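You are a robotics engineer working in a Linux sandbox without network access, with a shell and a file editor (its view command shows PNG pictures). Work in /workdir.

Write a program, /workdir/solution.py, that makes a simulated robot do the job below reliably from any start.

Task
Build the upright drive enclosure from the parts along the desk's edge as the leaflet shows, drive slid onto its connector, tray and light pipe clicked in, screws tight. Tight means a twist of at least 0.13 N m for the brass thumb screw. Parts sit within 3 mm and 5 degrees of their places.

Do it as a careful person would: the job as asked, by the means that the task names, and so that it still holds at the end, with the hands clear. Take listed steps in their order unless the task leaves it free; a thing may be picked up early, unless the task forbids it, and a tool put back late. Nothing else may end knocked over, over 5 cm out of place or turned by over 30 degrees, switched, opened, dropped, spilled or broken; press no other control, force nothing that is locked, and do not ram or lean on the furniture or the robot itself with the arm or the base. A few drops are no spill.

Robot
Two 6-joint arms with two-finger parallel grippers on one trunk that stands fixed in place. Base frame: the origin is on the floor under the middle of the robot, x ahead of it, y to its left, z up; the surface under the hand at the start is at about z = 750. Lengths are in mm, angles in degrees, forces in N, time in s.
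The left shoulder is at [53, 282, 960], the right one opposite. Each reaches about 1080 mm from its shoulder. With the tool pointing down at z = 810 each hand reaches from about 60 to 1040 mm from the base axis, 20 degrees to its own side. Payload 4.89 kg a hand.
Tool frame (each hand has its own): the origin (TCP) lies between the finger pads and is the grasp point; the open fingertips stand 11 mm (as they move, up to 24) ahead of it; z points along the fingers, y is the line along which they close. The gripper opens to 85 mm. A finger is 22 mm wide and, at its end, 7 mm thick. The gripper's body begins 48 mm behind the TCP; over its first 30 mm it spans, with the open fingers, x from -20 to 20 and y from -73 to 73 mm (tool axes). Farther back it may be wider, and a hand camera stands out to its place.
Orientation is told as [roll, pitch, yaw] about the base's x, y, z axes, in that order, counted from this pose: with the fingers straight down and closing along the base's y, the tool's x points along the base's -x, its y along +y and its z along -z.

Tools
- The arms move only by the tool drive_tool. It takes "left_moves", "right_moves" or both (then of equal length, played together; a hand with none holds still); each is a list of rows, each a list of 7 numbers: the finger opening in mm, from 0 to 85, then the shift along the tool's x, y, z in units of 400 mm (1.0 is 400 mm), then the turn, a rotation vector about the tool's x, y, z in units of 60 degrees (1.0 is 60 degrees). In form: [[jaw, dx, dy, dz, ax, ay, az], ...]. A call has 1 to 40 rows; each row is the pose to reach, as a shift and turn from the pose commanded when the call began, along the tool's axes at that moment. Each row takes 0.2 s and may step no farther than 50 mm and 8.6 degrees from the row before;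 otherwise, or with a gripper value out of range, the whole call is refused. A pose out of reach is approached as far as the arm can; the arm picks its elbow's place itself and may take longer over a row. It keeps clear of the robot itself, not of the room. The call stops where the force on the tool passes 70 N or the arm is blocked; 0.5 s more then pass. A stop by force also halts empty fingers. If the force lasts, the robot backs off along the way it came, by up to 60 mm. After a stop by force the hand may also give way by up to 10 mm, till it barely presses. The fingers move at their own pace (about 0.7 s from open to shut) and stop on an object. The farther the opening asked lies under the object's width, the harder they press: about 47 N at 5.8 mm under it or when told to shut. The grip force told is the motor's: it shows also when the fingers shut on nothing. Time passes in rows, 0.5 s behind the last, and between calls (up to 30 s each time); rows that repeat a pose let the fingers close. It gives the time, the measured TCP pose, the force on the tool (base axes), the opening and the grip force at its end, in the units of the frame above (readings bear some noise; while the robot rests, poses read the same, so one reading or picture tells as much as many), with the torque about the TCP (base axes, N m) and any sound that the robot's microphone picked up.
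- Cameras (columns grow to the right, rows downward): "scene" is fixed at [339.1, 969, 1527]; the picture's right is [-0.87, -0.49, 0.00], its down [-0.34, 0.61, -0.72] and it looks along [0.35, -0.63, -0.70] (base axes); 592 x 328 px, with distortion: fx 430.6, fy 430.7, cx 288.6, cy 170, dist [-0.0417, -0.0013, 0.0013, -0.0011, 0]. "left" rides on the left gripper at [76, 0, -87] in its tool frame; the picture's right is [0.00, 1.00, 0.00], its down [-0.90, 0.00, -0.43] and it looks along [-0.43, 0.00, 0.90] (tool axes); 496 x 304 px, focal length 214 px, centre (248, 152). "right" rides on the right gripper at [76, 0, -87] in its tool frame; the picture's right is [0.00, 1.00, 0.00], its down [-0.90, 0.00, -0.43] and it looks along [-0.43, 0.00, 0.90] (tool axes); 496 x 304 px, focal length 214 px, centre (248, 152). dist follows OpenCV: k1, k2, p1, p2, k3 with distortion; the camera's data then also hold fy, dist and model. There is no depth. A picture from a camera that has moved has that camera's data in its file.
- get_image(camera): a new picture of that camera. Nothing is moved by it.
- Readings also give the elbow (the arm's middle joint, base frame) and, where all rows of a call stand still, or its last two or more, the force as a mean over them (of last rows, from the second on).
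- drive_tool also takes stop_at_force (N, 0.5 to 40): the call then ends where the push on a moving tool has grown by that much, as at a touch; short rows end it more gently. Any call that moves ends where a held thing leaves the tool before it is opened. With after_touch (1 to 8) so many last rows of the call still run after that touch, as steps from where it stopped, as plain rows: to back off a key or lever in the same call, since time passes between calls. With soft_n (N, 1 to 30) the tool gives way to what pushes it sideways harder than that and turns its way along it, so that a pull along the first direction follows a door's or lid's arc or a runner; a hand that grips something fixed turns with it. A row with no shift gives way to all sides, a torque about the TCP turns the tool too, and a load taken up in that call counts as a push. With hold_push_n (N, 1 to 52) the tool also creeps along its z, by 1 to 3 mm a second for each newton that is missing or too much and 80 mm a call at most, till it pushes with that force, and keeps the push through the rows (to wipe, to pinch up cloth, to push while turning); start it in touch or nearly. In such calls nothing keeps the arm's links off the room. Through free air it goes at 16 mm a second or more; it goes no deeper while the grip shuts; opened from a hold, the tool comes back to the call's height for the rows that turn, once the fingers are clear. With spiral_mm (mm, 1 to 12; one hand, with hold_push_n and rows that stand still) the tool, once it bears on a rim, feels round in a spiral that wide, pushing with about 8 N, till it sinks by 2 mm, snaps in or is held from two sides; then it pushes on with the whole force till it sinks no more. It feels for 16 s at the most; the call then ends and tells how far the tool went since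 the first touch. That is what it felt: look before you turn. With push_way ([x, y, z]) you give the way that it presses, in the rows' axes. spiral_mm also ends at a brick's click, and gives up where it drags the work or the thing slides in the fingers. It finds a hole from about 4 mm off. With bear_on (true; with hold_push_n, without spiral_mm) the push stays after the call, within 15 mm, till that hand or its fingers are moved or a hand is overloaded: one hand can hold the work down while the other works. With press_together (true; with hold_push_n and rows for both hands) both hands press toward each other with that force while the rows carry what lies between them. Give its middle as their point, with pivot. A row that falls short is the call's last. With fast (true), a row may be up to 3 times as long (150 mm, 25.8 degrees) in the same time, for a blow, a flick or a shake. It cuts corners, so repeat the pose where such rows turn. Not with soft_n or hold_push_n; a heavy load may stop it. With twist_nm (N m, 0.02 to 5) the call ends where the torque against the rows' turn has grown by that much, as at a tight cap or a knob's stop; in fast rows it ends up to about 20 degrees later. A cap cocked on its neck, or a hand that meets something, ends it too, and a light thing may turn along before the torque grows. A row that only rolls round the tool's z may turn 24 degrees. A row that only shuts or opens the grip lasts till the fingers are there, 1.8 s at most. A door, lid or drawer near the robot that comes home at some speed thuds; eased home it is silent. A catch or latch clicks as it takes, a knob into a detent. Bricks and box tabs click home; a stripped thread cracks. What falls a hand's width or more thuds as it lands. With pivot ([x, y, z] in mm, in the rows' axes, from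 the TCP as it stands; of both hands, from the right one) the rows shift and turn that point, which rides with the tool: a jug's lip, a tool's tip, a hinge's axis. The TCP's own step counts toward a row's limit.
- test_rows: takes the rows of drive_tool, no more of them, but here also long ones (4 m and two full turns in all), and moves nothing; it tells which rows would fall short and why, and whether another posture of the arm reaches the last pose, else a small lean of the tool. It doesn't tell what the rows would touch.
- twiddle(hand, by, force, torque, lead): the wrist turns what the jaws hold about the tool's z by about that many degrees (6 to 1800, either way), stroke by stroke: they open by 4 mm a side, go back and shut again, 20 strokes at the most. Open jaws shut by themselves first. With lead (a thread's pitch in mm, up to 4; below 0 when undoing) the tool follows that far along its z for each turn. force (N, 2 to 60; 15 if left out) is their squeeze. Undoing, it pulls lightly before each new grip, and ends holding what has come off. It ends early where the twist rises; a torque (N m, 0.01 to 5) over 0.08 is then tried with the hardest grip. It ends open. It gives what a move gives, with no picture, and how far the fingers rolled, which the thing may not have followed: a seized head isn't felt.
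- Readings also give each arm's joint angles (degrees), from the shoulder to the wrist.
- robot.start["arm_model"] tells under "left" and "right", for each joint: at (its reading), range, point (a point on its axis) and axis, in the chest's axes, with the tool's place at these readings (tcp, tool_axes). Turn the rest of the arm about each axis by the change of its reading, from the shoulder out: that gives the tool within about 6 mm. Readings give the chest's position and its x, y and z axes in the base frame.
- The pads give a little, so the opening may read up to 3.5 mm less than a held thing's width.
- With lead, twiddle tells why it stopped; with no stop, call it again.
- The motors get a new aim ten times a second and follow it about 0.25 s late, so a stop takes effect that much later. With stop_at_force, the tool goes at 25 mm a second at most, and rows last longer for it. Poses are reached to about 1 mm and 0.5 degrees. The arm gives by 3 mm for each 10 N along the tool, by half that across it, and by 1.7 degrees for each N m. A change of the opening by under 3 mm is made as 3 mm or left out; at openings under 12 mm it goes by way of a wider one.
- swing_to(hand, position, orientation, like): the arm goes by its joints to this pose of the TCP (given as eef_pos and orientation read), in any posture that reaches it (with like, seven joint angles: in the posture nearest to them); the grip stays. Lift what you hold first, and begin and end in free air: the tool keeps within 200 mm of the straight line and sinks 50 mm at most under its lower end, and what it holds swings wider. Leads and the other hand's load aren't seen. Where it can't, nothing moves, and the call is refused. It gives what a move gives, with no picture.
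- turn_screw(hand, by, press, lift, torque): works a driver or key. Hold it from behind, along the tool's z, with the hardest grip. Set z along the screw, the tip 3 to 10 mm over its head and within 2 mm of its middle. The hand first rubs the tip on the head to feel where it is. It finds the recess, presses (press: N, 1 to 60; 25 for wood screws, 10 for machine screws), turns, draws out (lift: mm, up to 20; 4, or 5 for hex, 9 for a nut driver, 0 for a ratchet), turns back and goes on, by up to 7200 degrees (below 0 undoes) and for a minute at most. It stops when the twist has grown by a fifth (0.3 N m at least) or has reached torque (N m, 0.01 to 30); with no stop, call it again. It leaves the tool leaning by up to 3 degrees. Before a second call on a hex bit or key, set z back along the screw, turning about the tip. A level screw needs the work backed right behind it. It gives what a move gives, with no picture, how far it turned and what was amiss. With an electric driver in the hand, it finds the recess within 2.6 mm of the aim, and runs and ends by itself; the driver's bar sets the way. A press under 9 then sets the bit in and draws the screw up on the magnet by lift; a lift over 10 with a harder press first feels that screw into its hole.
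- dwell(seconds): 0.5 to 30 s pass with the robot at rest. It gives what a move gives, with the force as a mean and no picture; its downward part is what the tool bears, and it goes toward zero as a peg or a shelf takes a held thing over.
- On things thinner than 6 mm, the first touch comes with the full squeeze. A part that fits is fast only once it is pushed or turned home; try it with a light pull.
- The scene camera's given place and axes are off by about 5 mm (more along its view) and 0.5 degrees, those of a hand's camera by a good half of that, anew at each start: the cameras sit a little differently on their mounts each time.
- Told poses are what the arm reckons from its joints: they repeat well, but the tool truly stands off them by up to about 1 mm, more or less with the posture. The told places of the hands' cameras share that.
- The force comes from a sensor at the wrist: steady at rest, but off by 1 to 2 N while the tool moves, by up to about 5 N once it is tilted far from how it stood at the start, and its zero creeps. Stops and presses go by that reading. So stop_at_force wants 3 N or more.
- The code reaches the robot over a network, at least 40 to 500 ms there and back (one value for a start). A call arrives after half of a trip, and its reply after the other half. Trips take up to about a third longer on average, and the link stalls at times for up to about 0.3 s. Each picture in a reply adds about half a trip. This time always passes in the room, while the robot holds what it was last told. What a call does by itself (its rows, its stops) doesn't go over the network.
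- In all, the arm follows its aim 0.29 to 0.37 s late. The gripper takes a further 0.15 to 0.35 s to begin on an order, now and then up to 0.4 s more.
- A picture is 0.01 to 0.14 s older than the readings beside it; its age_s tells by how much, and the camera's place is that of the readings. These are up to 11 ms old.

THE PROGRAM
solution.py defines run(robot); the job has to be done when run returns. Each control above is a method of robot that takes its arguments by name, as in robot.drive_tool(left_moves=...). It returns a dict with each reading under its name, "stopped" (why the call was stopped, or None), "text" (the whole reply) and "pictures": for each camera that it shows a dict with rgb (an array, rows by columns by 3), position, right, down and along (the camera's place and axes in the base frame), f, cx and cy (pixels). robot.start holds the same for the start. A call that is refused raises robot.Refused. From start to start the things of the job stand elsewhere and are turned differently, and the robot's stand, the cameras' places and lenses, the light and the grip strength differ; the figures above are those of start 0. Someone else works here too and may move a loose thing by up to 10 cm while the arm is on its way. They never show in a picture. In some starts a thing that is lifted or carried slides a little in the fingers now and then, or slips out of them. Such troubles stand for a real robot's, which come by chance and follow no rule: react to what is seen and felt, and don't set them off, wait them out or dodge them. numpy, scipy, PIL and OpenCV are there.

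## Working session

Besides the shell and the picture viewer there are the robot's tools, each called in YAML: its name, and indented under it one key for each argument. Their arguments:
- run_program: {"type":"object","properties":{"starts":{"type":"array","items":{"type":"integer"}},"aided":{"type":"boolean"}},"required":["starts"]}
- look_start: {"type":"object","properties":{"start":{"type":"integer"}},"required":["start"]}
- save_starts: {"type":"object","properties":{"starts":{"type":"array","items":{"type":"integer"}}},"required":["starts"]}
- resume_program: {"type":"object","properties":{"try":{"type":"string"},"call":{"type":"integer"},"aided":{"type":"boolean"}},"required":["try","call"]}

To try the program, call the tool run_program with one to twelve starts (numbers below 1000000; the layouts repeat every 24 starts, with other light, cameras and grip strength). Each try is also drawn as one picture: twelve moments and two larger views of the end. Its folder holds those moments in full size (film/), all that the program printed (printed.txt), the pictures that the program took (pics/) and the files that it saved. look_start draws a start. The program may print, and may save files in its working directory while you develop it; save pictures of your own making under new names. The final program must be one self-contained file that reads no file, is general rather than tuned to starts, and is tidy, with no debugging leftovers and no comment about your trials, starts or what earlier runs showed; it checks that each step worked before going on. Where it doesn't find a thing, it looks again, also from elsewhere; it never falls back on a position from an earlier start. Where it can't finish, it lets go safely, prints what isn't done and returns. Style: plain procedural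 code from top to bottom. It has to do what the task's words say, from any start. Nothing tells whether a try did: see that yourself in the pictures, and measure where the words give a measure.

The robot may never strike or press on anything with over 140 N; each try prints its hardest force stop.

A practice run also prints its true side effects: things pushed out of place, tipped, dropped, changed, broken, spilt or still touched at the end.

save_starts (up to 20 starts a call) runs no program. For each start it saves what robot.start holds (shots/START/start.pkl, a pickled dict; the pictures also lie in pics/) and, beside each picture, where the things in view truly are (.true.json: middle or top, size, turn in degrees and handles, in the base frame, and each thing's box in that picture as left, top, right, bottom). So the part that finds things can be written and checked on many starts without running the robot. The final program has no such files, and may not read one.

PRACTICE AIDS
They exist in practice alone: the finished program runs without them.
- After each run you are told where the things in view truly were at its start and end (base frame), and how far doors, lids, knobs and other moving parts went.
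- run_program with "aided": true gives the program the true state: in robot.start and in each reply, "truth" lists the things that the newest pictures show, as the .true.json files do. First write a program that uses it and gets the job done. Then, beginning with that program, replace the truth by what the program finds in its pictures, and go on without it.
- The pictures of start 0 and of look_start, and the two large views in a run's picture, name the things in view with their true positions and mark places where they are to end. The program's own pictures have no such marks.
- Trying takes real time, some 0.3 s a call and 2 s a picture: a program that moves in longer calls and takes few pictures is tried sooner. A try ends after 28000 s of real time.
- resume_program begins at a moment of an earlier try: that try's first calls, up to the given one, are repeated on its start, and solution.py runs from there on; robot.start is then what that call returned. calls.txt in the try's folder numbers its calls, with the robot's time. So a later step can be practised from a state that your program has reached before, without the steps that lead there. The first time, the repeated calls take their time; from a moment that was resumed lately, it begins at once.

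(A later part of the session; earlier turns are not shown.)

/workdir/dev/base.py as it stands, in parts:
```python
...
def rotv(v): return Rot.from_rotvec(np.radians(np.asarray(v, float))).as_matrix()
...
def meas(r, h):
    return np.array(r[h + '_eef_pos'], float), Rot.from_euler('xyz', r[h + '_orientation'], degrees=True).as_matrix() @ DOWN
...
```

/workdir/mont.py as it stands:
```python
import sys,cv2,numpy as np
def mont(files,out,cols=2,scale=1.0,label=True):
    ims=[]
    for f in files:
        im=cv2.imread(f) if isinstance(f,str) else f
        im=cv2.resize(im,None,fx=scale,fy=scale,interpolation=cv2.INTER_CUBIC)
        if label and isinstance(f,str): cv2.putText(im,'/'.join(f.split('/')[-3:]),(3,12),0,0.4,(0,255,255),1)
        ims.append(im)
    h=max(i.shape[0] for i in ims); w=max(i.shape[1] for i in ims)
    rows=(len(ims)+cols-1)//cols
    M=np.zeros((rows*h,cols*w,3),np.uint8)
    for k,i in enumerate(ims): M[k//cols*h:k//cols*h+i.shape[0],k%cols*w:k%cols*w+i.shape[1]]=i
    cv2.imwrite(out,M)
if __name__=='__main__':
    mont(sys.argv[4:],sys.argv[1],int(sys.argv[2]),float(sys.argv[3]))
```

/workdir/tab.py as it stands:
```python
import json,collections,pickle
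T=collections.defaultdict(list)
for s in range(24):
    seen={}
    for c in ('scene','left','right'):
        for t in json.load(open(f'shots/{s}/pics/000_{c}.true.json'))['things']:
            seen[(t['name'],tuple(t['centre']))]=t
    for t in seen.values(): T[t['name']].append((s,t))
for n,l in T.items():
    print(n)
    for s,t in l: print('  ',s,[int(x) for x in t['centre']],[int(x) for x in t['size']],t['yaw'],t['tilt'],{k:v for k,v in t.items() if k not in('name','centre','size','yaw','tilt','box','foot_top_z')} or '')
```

```bash
cd /workdir; cat > show.py <<'E'
import pickle,cv2,numpy as np,sys
from mont import mont
def L(run,n):
    p=list(pickle.load(open(f'{run}/{n}.pkl','rb'))['pictures'].values())[0]
    im=p['rgb'][::-1,::-1,::-1].copy()
    cv2.putText(im,n,(3,12),0,0.4,(0,255,255),1)
    return im
if __name__=='__main__':
    import glob
    run=glob.glob(f'runs/{sys.argv[2]}_*')[0]
    mont([L(run,n) for n in sys.argv[5:]],sys.argv[1],int(sys.argv[3]),float(sys.argv[4]))
E
python3 show.py v/a.png 006 2 2 tray_f tray_l tray_r tray_e; python3 show.py v/b.png 006 2 2 bw_top bw_f bw_r bw_l;  python3 show.py v/c.png 006 3 1.33 pipe_s screw_s stand_s rail_s rail_e drive_e drive_top sleeve_top drive_f
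```

```text
(no output)
```

View /workdir/v/a.png

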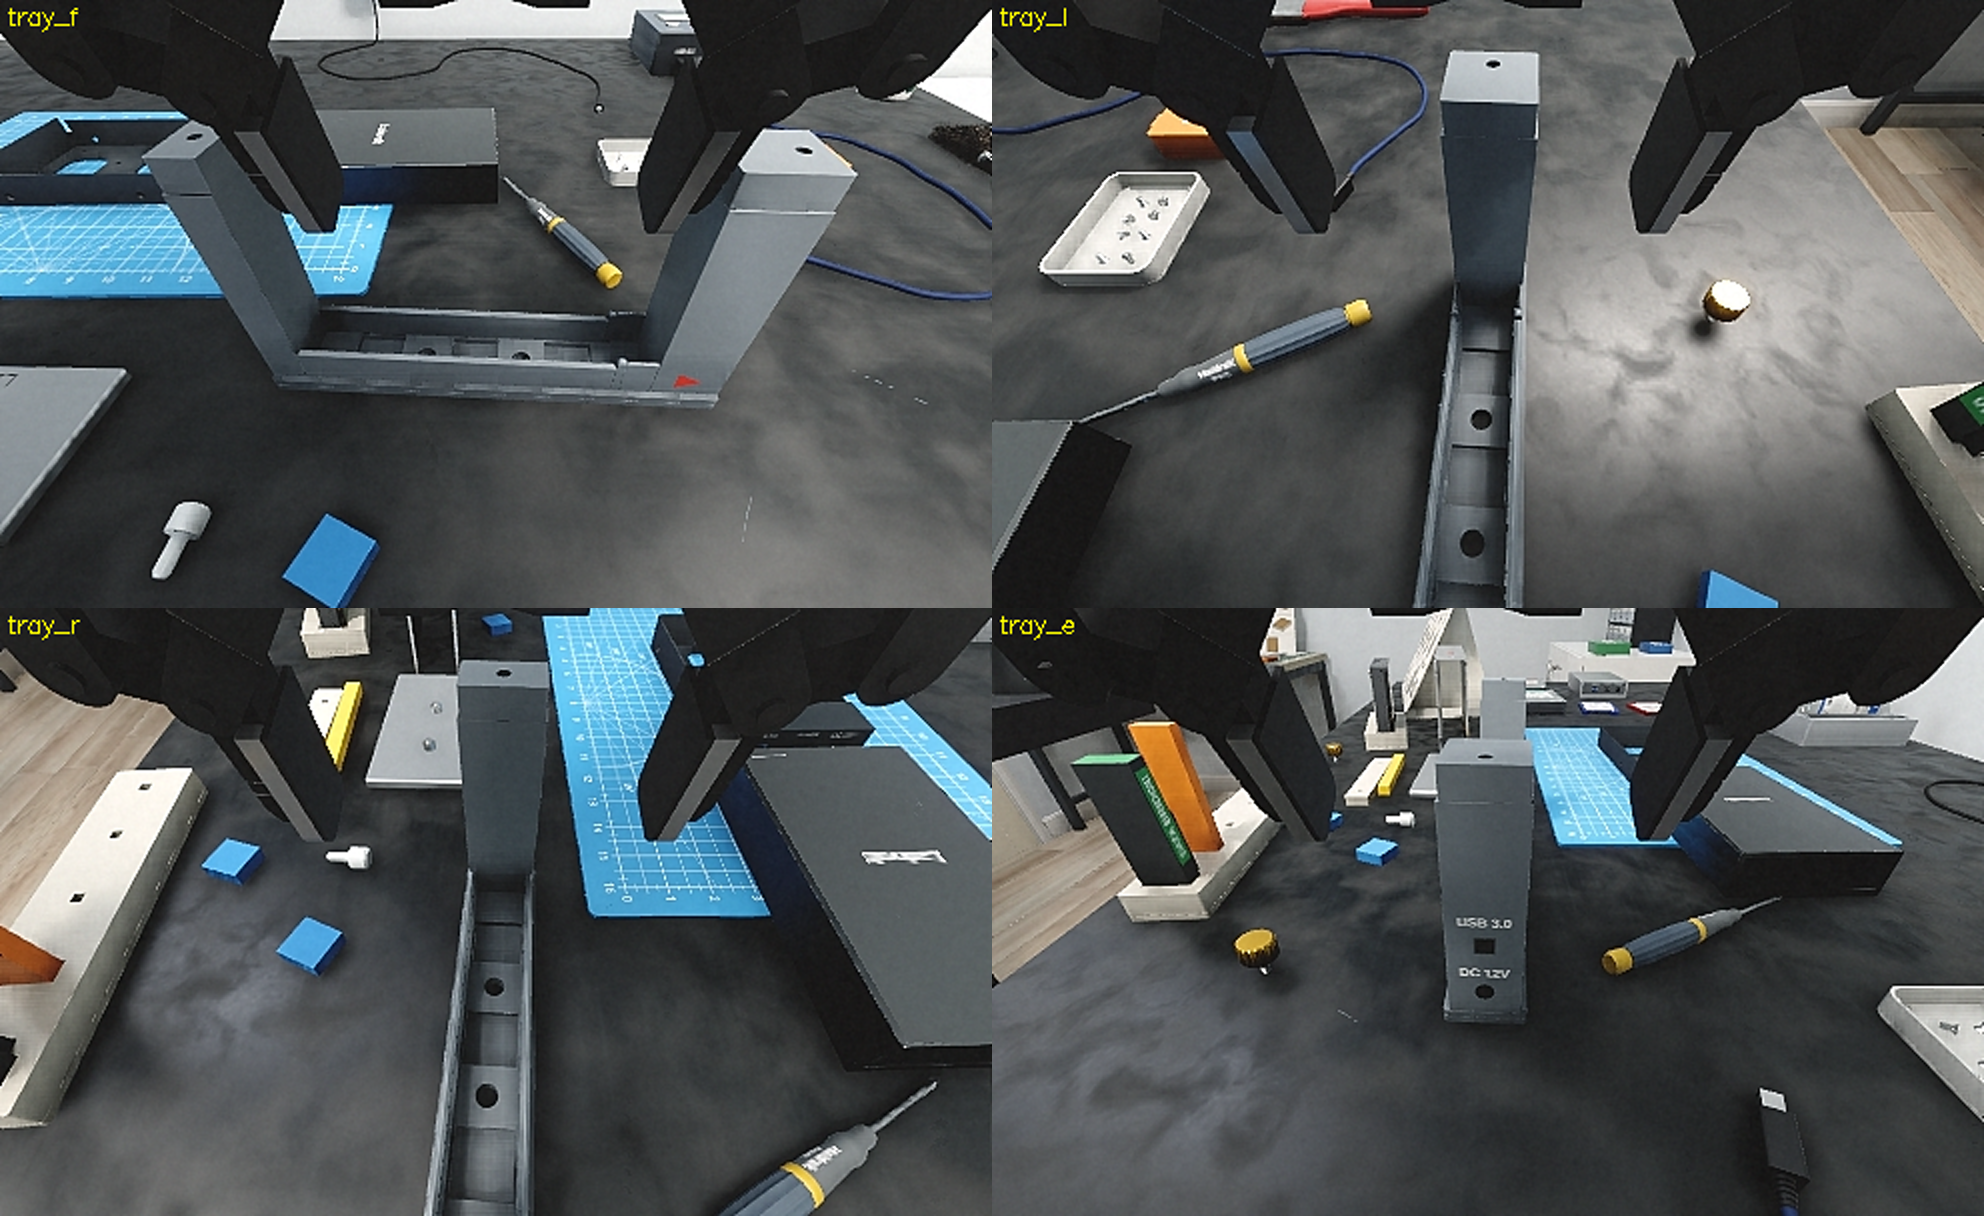

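View /workdir/v/b.png

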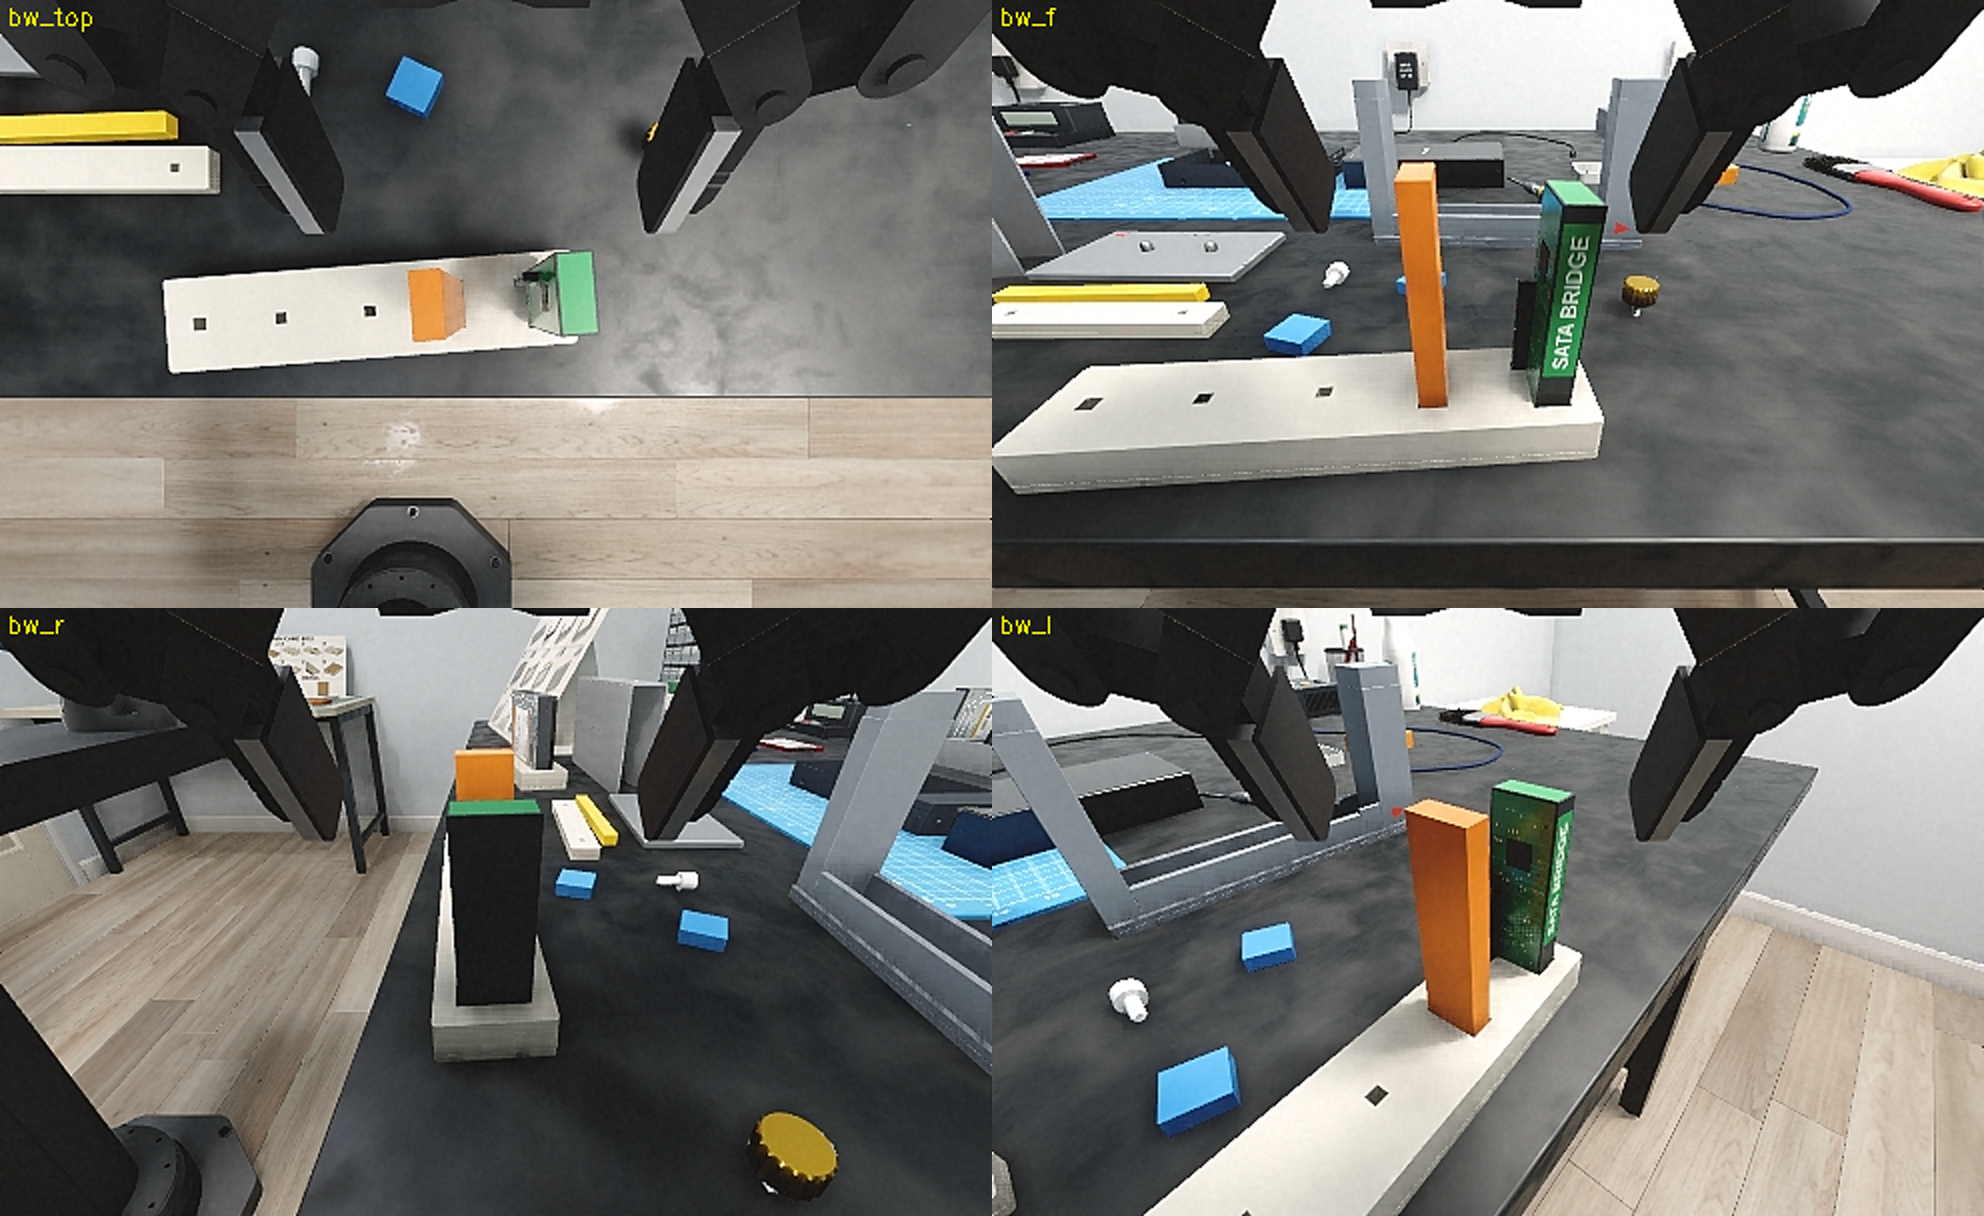

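View /workdir/v/c.png

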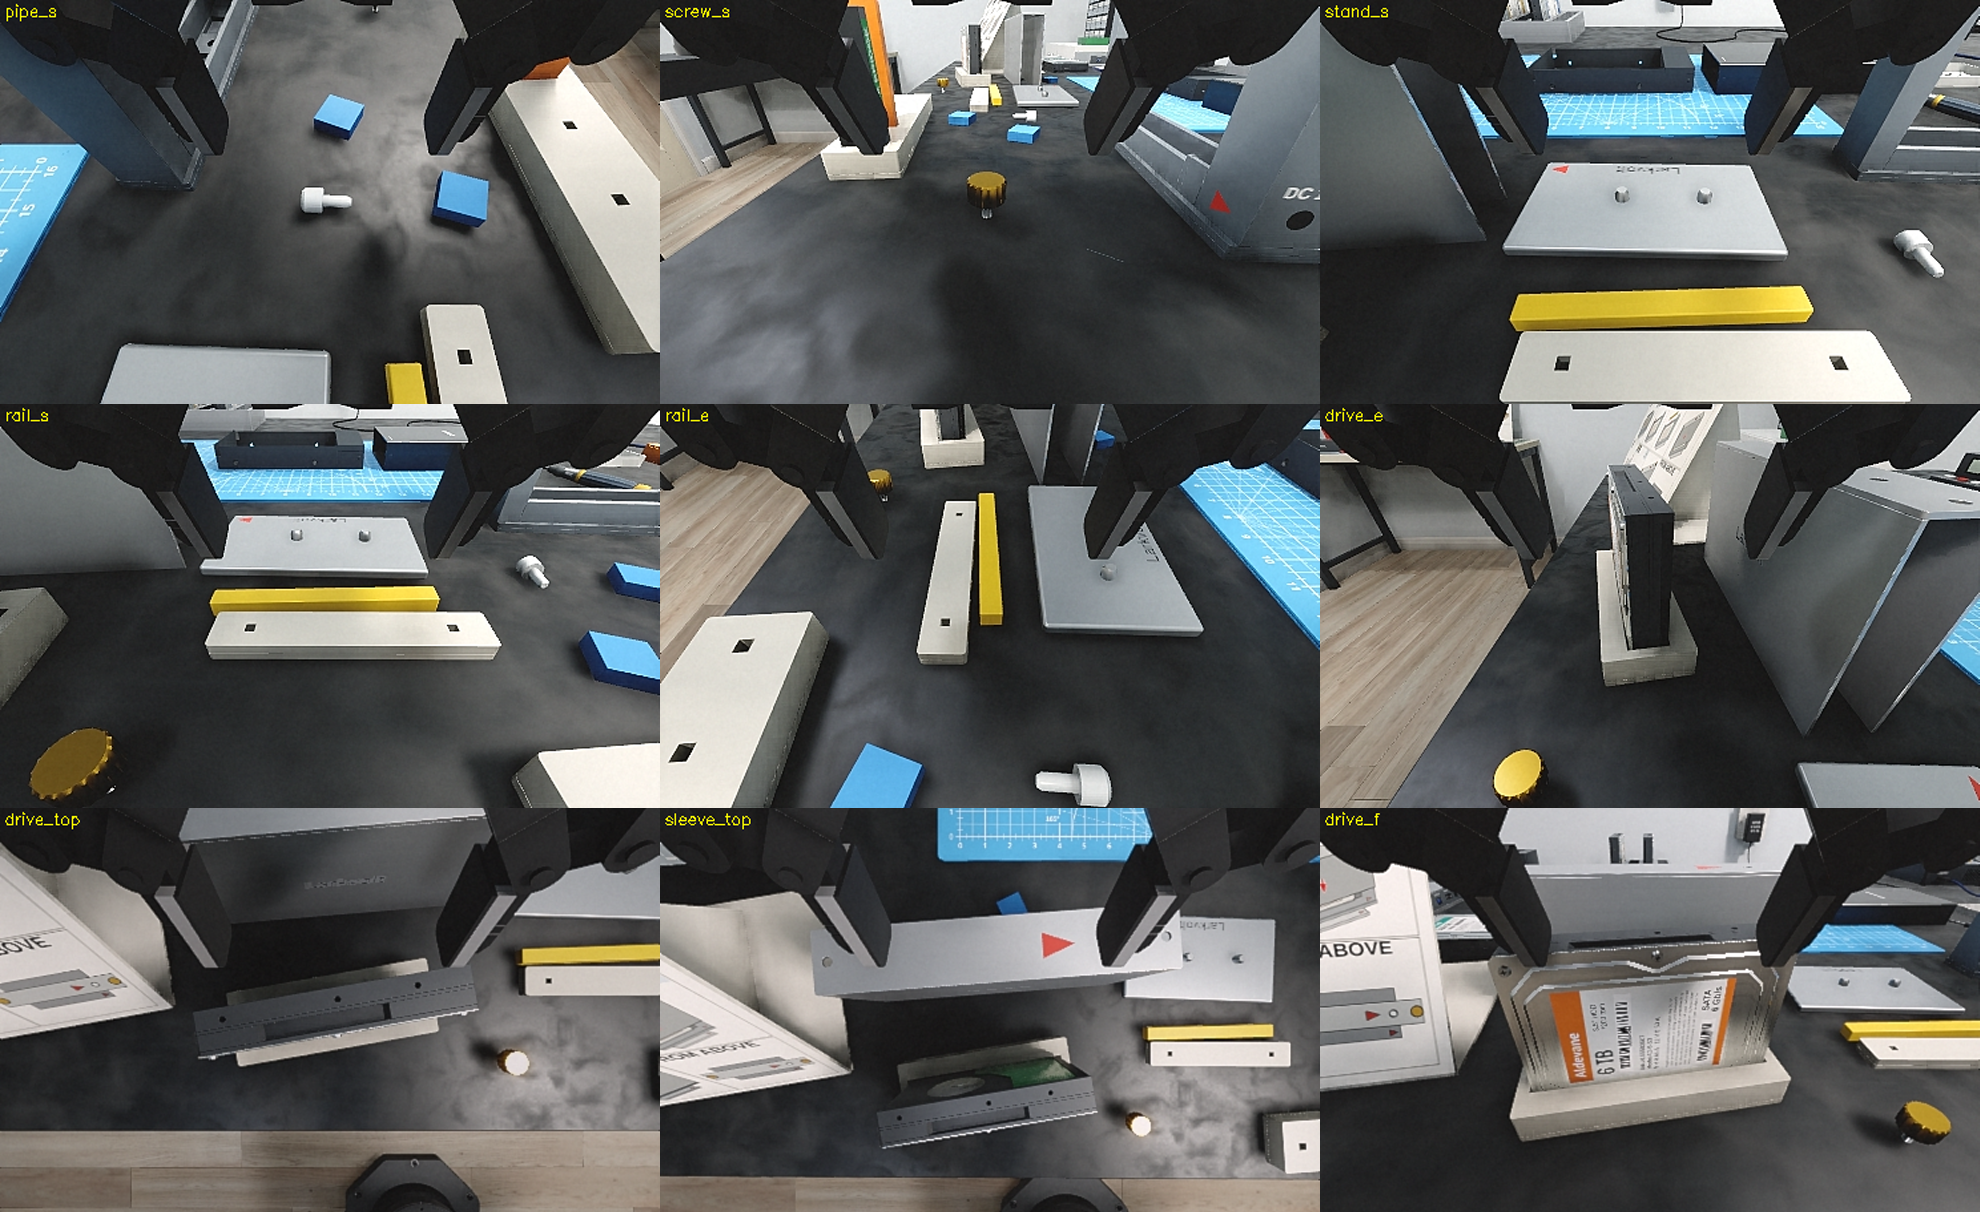

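```bash
cd /workdir; ls -la --time-style=full-iso runs/006_start7/{solution.py,film.png,tray_top.pkl,drive_f.pkl} solution.py
python3 - <<'E'
import pickle,numpy as np,sys
sys.path.insert(0,'dev')
from base import *
np.set_printoptions(precision=3,suppress=True,linewidth=200)
for s in range(0,24):
    d=pickle.load(open(f'shots/{s}/start.pkl','rb'))
    for h in ('left','right')[:1+(s<3)]:
        c=d['pictures'][h]; p,R=meas(d,h)
        print(s,h,R.T@(c['position']-p),R.T@c['along'],R.T@c['right'],c['f'],c['cx'],c['cy'],c.get('dist'),c['rgb'].shape,d['chest position'],d['arm_model'][h]['point'][0],p)
E
```

```text
-rw-r--r-- 1 agent agent  455023 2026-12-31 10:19:43.316179212 +0000 runs/006_start7/drive_f.pkl
-rw-r--r-- 1 agent agent 1484153 1970-01-01 00:00:00.000000000 +0000 runs/006_start7/film.png
-rw-r--r-- 1 agent agent    4008 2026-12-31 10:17:59.210518663 +0000 runs/006_start7/solution.py
-rw-r--r-- 1 agent agent  455021 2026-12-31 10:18:03.912034858 +0000 runs/006_start7/tray_top.pkl
-rw-r--r-- 1 agent agent    4008 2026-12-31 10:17:48.514784955 +0000 solution.py
0 left [ 76.1  -0.8 -86. ] [-0.43  -0.     0.903] [-0.  1.  0.] 213.6 248.0 152.0 None (304, 496, 3) [-0.1, 0.1, 959.9] [60.0, 420.0, 0.0] [702.1 252.2 986.6]
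0 right [ 75.948  -0.204 -87.033] [-0.43   0.001  0.903] [ 0.     1.    -0.001] 213.6 248.0 152.0 None (304, 496, 3) [-0.1, 0.1, 959.9] [60.0, -420.0, 0.0] [ 717.9 -355.  1012.2]
1 left [ 76.448   1.333 -86.167] [-0.428  0.     0.904] [0.002 1.    0.   ] 213.6 248.0 152.0 None (304, 496, 3) [-0.0, -0.1, 960.0] [60.0, 420.0, 0.0] [ 657.3  234.8 1072.8]
1 right [ 76.648   0.148 -87.034] [-0.428 -0.001  0.904] [0.    1.    0.001] 213.6 248.0 152.0 None (304, 496, 3) [-0.0, -0.1, 960.0] [60.0, -420.0, 0.0] [ 609.4 -217.1 1020.8]
2 left [ 74.9   0.4 -85.7] [-0.43  -0.     0.903] [-0.001  1.    -0.   ] 213.6 248.0 152.0 None (304, 496, 3) [0.1, -0.0, 960.1] [60.0, 420.0, 0.0] [ 576.7  329.9 1018.7]
2 right [ 76.3   0.5 -86.8] [-0.431  0.001  0.902] [-0.001  1.    -0.001] 213.6 248.0 152.0 None (304, 496, 3) [0.1, -0.0, 960.1] [60.0, -420.0, 0.0] [ 598.9 -173.1  997.4]
3 left [ 74.9  -0.4 -85.5] [-0.431 -0.001  0.902] [0.001 1.    0.001] 213.6 248.0 152.0 None (304, 496, 3) [-0.0, -0.1, 960.1] [60.0, 420.0, 0.0] [ 604.8  361.1 1061. ]
4 left [ 77.6  -1.  -86. ] [-0.432 -0.     0.902] [-0.  1.  0.] 213.6 248.0 152.0 None (304, 496, 3) [-0.0, 0.0, 959.9] [60.0, 420.0, 0.0] [ 593.2  307.8 1079.5]
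5 left [ 77.6   0.6 -85.9] [-0.431 -0.001  0.902] [-0.001  1.     0.001] 213.6 248.0 152.0 None (304, 496, 3) [0.0, -0.0, 960.0] [60.0, 420.0, 0.0] [ 546.1  127.2 1038.9]
6 left [ 77.8   0.  -85.6] [-0.429 -0.001  0.903] [-0.  1.  0.] 213.6 248.0 152.0 None (304, 496, 3) [0.1, 0.1, 959.9] [60.0, 420.0, 0.0] [ 612.5  245.1 1014. ]
7 left [ 77.6   0.1 -86. ] [-0.429 -0.     0.903] [-0.  1.  0.] 213.6 248.0 152.0 None (304, 496, 3) [-0.0, 0.1, 959.9] [60.0, 420.0, 0.0] [ 551.2  292.4 1054.1]
8 left [ 74.7   0.2 -85.9] [-0.43   0.     0.902] [-0.001  1.    -0.001] 213.6 248.0 152.0 None (304, 496, 3) [-0.0, 0.1, 960.0] [60.0, 420.0, 0.0] [ 618.5  319.2 1031. ]
9 left [ 76.5   1.4 -85.7] [-0.43   0.     0.903] [ 0.  1. -0.] 213.6 248.0 152.0 None (304, 496, 3) [0.2, -0.0, 960.2] [60.0, 420.0, 0.0] [ 636.7  365.5 1016.7]
10 left [ 74.7   0.1 -85.7] [-0.431 -0.001  0.902] [-0.001  1.     0.001] 213.6 248.0 152.0 None (304, 496, 3) [0.1, 0.0, 960.1] [60.0, 420.0, 0.0] [ 531.3  177.3 1055.2]
11 left [ 74.7  -0.4 -85.9] [-0.43  -0.001  0.902] [-0.     1.     0.001] 213.6 248.0 152.0 None (304, 496, 3) [0.0, -0.0, 960.0] [60.0, 420.0, 0.0] [ 515.9  313.5 1003.9]
12 left [ 75.5   0.6 -85.9] [-0.43  -0.001  0.903] [0.001 1.    0.001] 213.6 248.0 152.0 None (304, 496, 3) [-0.1, 0.1, 959.9] [60.0, 420.0, 0.0] [552.2 222.4 988.5]
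13 left [ 76.7  -1.  -85.7] [-0.432 -0.     0.902] [-0.001  1.    -0.   ] 213.6 248.0 152.0 None (304, 496, 3) [0.2, -0.0, 960.1] [60.0, 420.0, 0.0] [ 540.7  148.2 1062.6]
14 left [ 74.9  -0.5 -85.5] [-0.43   0.001  0.903] [-0.001  1.    -0.001] 213.6 248.0 152.0 None (304, 496, 3) [-0.1, -0.1, 960.0] [60.0, 420.0, 0.0] [ 611.3  285.5 1051.4]
15 left [ 77.8  -0.7 -85.7] [-0.432 -0.001  0.902] [-0.001  1.     0.001] 213.6 248.0 152.0 None (304, 496, 3) [-0.2, 0.1, 959.9] [60.0, 420.0, 0.0] [ 504.7  244.4 1047.4]
16 left [ 74.9  -0.8 -85.5] [-0.431  0.     0.902] [0.001 1.    0.001] 213.6 248.0 152.0 None (304, 496, 3) [0.0, -0.1, 959.9] [60.0, 420.0, 0.0] [ 615.6  315.5 1081.2]
17 left [ 75.   -0.2 -86. ] [-0.431  0.001  0.902] [-0.001  1.    -0.002] 213.6 248.0 152.0 None (304, 496, 3) [0.1, -0.1, 960.0] [60.0, 420.0, 0.0] [ 609.1  112.2 1039.2]
18 left [ 75.049   1.1   -85.369] [-0.431  0.     0.902] [0.001 1.    0.   ] 213.6 248.0 152.0 None (304, 496, 3) [-0.0, 0.0, 960.1] [60.0, 420.0, 0.0] [ 698.   367.8 1056.2]
19 left [ 76.   -1.3 -85.8] [-0.43  -0.002  0.903] [-0.003  1.     0.   ] 213.6 248.0 152.0 None (304, 496, 3) [-0.0, 0.1, 959.9] [60.0, 420.0, 0.0] [ 595.2  112.8 1053.8]
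20 left [ 76.8   1.1 -85.7] [-0.43   0.001  0.903] [ 0.     1.    -0.001] 213.6 248.0 152.0 None (304, 496, 3) [-0.1, -0.1, 960.1] [60.0, 420.0, 0.0] [ 618.2  245.2 1067.2]
21 left [ 74.5  -0.8 -85.6] [-0.429 -0.001  0.903] [0.001 1.    0.001] 213.6 248.0 152.0 None (304, 496, 3) [-0.2, -0.1, 960.0] [60.0, 420.0, 0.0] [ 583.2  125.8 1023.6]
22 left [ 76.8  -1.5 -85.6] [-0.43  -0.001  0.903] [-0.001  1.     0.001] 213.6 248.0 152.0 None (304, 496, 3) [-0.1, -0.0, 960.0] [60.0, 420.0, 0.0] [ 678.7  227.4 1047.2]
23 left [ 75.2   0.9 -85.6] [-0.431  0.001  0.902] [-0.     1.    -0.001] 213.6 248.0 152.0 None (304, 496, 3) [-0.0, -0.1, 960.0] [60.0, 420.0, 0.0] [ 614.8  339.7 1062.2]
```

View /workdir/runs/006_start7/film.png

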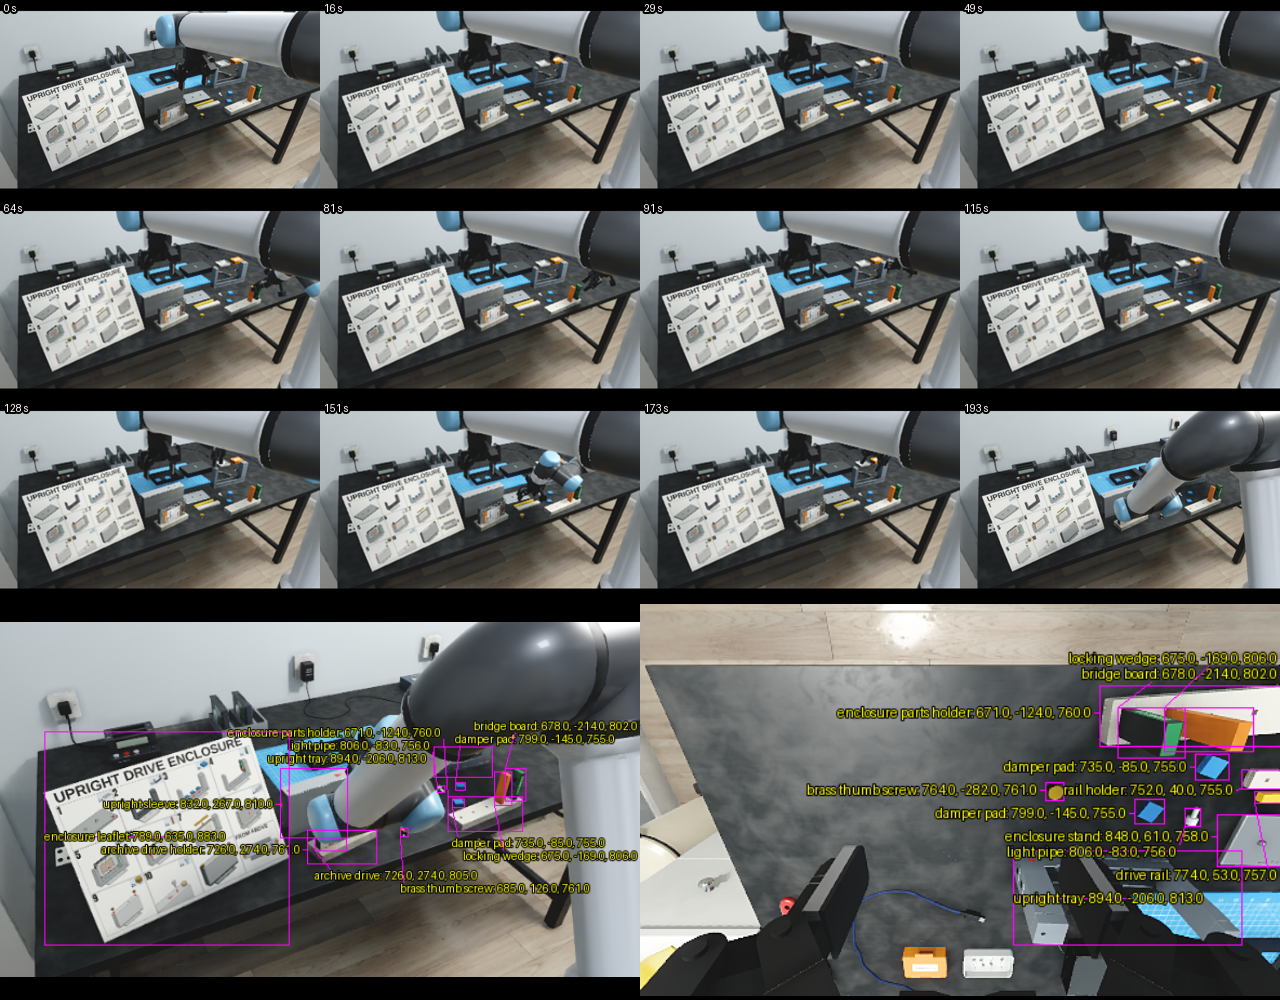

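```bash
cd /workdir; cat > dev/ba.py <<'E'
import pickle,glob,sys,numpy as np,cv2,itertools
sys.path.insert(0,'dev')
from base import *
from scipy.optimize import least_squares
np.set_printoptions(precision=3,suppress=True,linewidth=200)
def load(run,h):
    V={}
    for f in sorted(glob.glob(run+'/*.pkl')):
        d=pickle.load(open(f,'rb'))
        if h in d['pictures']:
            c=d['pictures'][h]; c['R']=Rot.from_matrix(np.array([c['right'],c['down'],c['along']]).T).as_matrix(); c['p']=np.array(c['position']); V[f.split('/')[-1][:-4]]=c
    return V
def calib(V,free_k=False):
    sift=cv2.SIFT_create(contrastThreshold=0.02,enable_precise_upscale=True)
    for c in V.values():
        g=cv2.cvtColor(c['rgb'],cv2.COLOR_RGB2GRAY)
        m=np.full(g.shape,255,np.uint8); m[180:,:185]=0; m[180:,311:]=0; m[280:]=0
        k,d=sift.detectAndCompute(g,m); c['k']=np.array([q.pt for q in k]); c['d']=d
    M=[]
    for a,b in itertools.combinations(V.values(),2):
        if np.linalg.norm(a['p']-b['p'])<30: continue
        for m,n in cv2.BFMatcher().knnMatch(a['d'],b['d'],k=2):
            if m.distance<0.75*n.distance: M.append((a['k'][m.queryIdx],b['k'][m.trainIdx],a['R'],b['R'],a['p'],b['p']))
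    ka,kb,Ra,Rb,pa,pb=[np.array(x) for x in zip(*M)]
    def res(x):
        D=rotv(x[3:6]); f=213.6+(x[6] if free_k else 0); c=np.array([247.5,151.5])+(x[7:9] if free_k else 0)
        def ray(k,R):
            u=(k-c)/f
            if free_k: u=u*(1+x[9]*(u**2).sum(1)[:,None])
            return np.einsum('nij,nj->ni',R@D,np.c_[u,np.ones(len(k))])
        ra=ray(ka,Ra); rb=ray(kb,Rb); t=pb+Rb@x[:3]-pa-Ra@x[:3]
        la=np.einsum('nji,nj->ni',Ra@D,np.cross(t,rb)); lb=np.einsum('nji,nj->ni',Rb@D,np.cross(t,ra))
        return f*(np.cross(t,ra)*rb).sum(1)/np.sqrt((la[:,:2]**2).sum(1)+(lb[:,:2]**2).sum(1))
    x=np.zeros(10 if free_k else 6)
    print(len(M),'init inl',(abs(res(x))<0.5).sum())
    for s in (3,1,0.3): o=least_squares(res,x,loss='cauchy',f_scale=s); x=o.x
    r=res(x); print(x,(abs(r)<0.5).sum(),np.median(abs(r[abs(r)<1.5])), 'sd',0.3*np.sqrt(np.diag(np.linalg.inv(o.jac.T@o.jac))))
    return x
if __name__=='__main__':
    V=load(sys.argv[1],sys.argv[2]); calib(V); calib(V,True)
E
python3 dev/ba.py runs/006_start7 right; python3 dev/ba.py runs/005_start0 left; python3 - <<'E'
import pickle,numpy as np,sys
sys.path.insert(0,'dev')
from base import *
from mont import mont
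d=pickle.load(open(f'shots/7/start.pkl','rb'));h='right'
c=d['pictures'][h]; p,R=meas(d,h);print(R.T@(c['position']-p))
mont([cv2.imread(f'shots/{s}/pics/000_{h}.png')[::-1,::-1] for s in range(1,9) for h in ('left','right')],'v/a.png',4,1)
E
```

```text
1868 init inl 225
[-1.722 -1.316  0.7   -0.101  0.059  0.018] 341 0.26144277878548366 sd [0.175 0.26  0.19  0.04  0.034 0.019]
1868 init inl 225
[  -1.702   -6.704  145.194    6.357  -18.304   -7.975 -212.906   -0.997  -36.914   -0.   ] 95 0.6564604144665206 sd [0.032 0.167 0.15  0.062 0.017 0.079 0.021 0.054 0.115 0.   ]
8811 init inl 1698
[ 8.505 18.132 -3.416 -0.082  0.136  0.291] 3475 0.1992264819312985 sd [1.731 2.864 2.044 0.013 0.012 0.004]
8811 init inl 1698
[ 8.856 17.184 -4.167 -0.088  0.135  0.29   0.173 -0.044  0.093 -0.001] 3482 0.19948657649573287 sd [1.813 3.025 2.162 0.02  0.014 0.004 0.176 0.105 0.111 0.   ]
[ 76.7  -0.4 -86.7]
```

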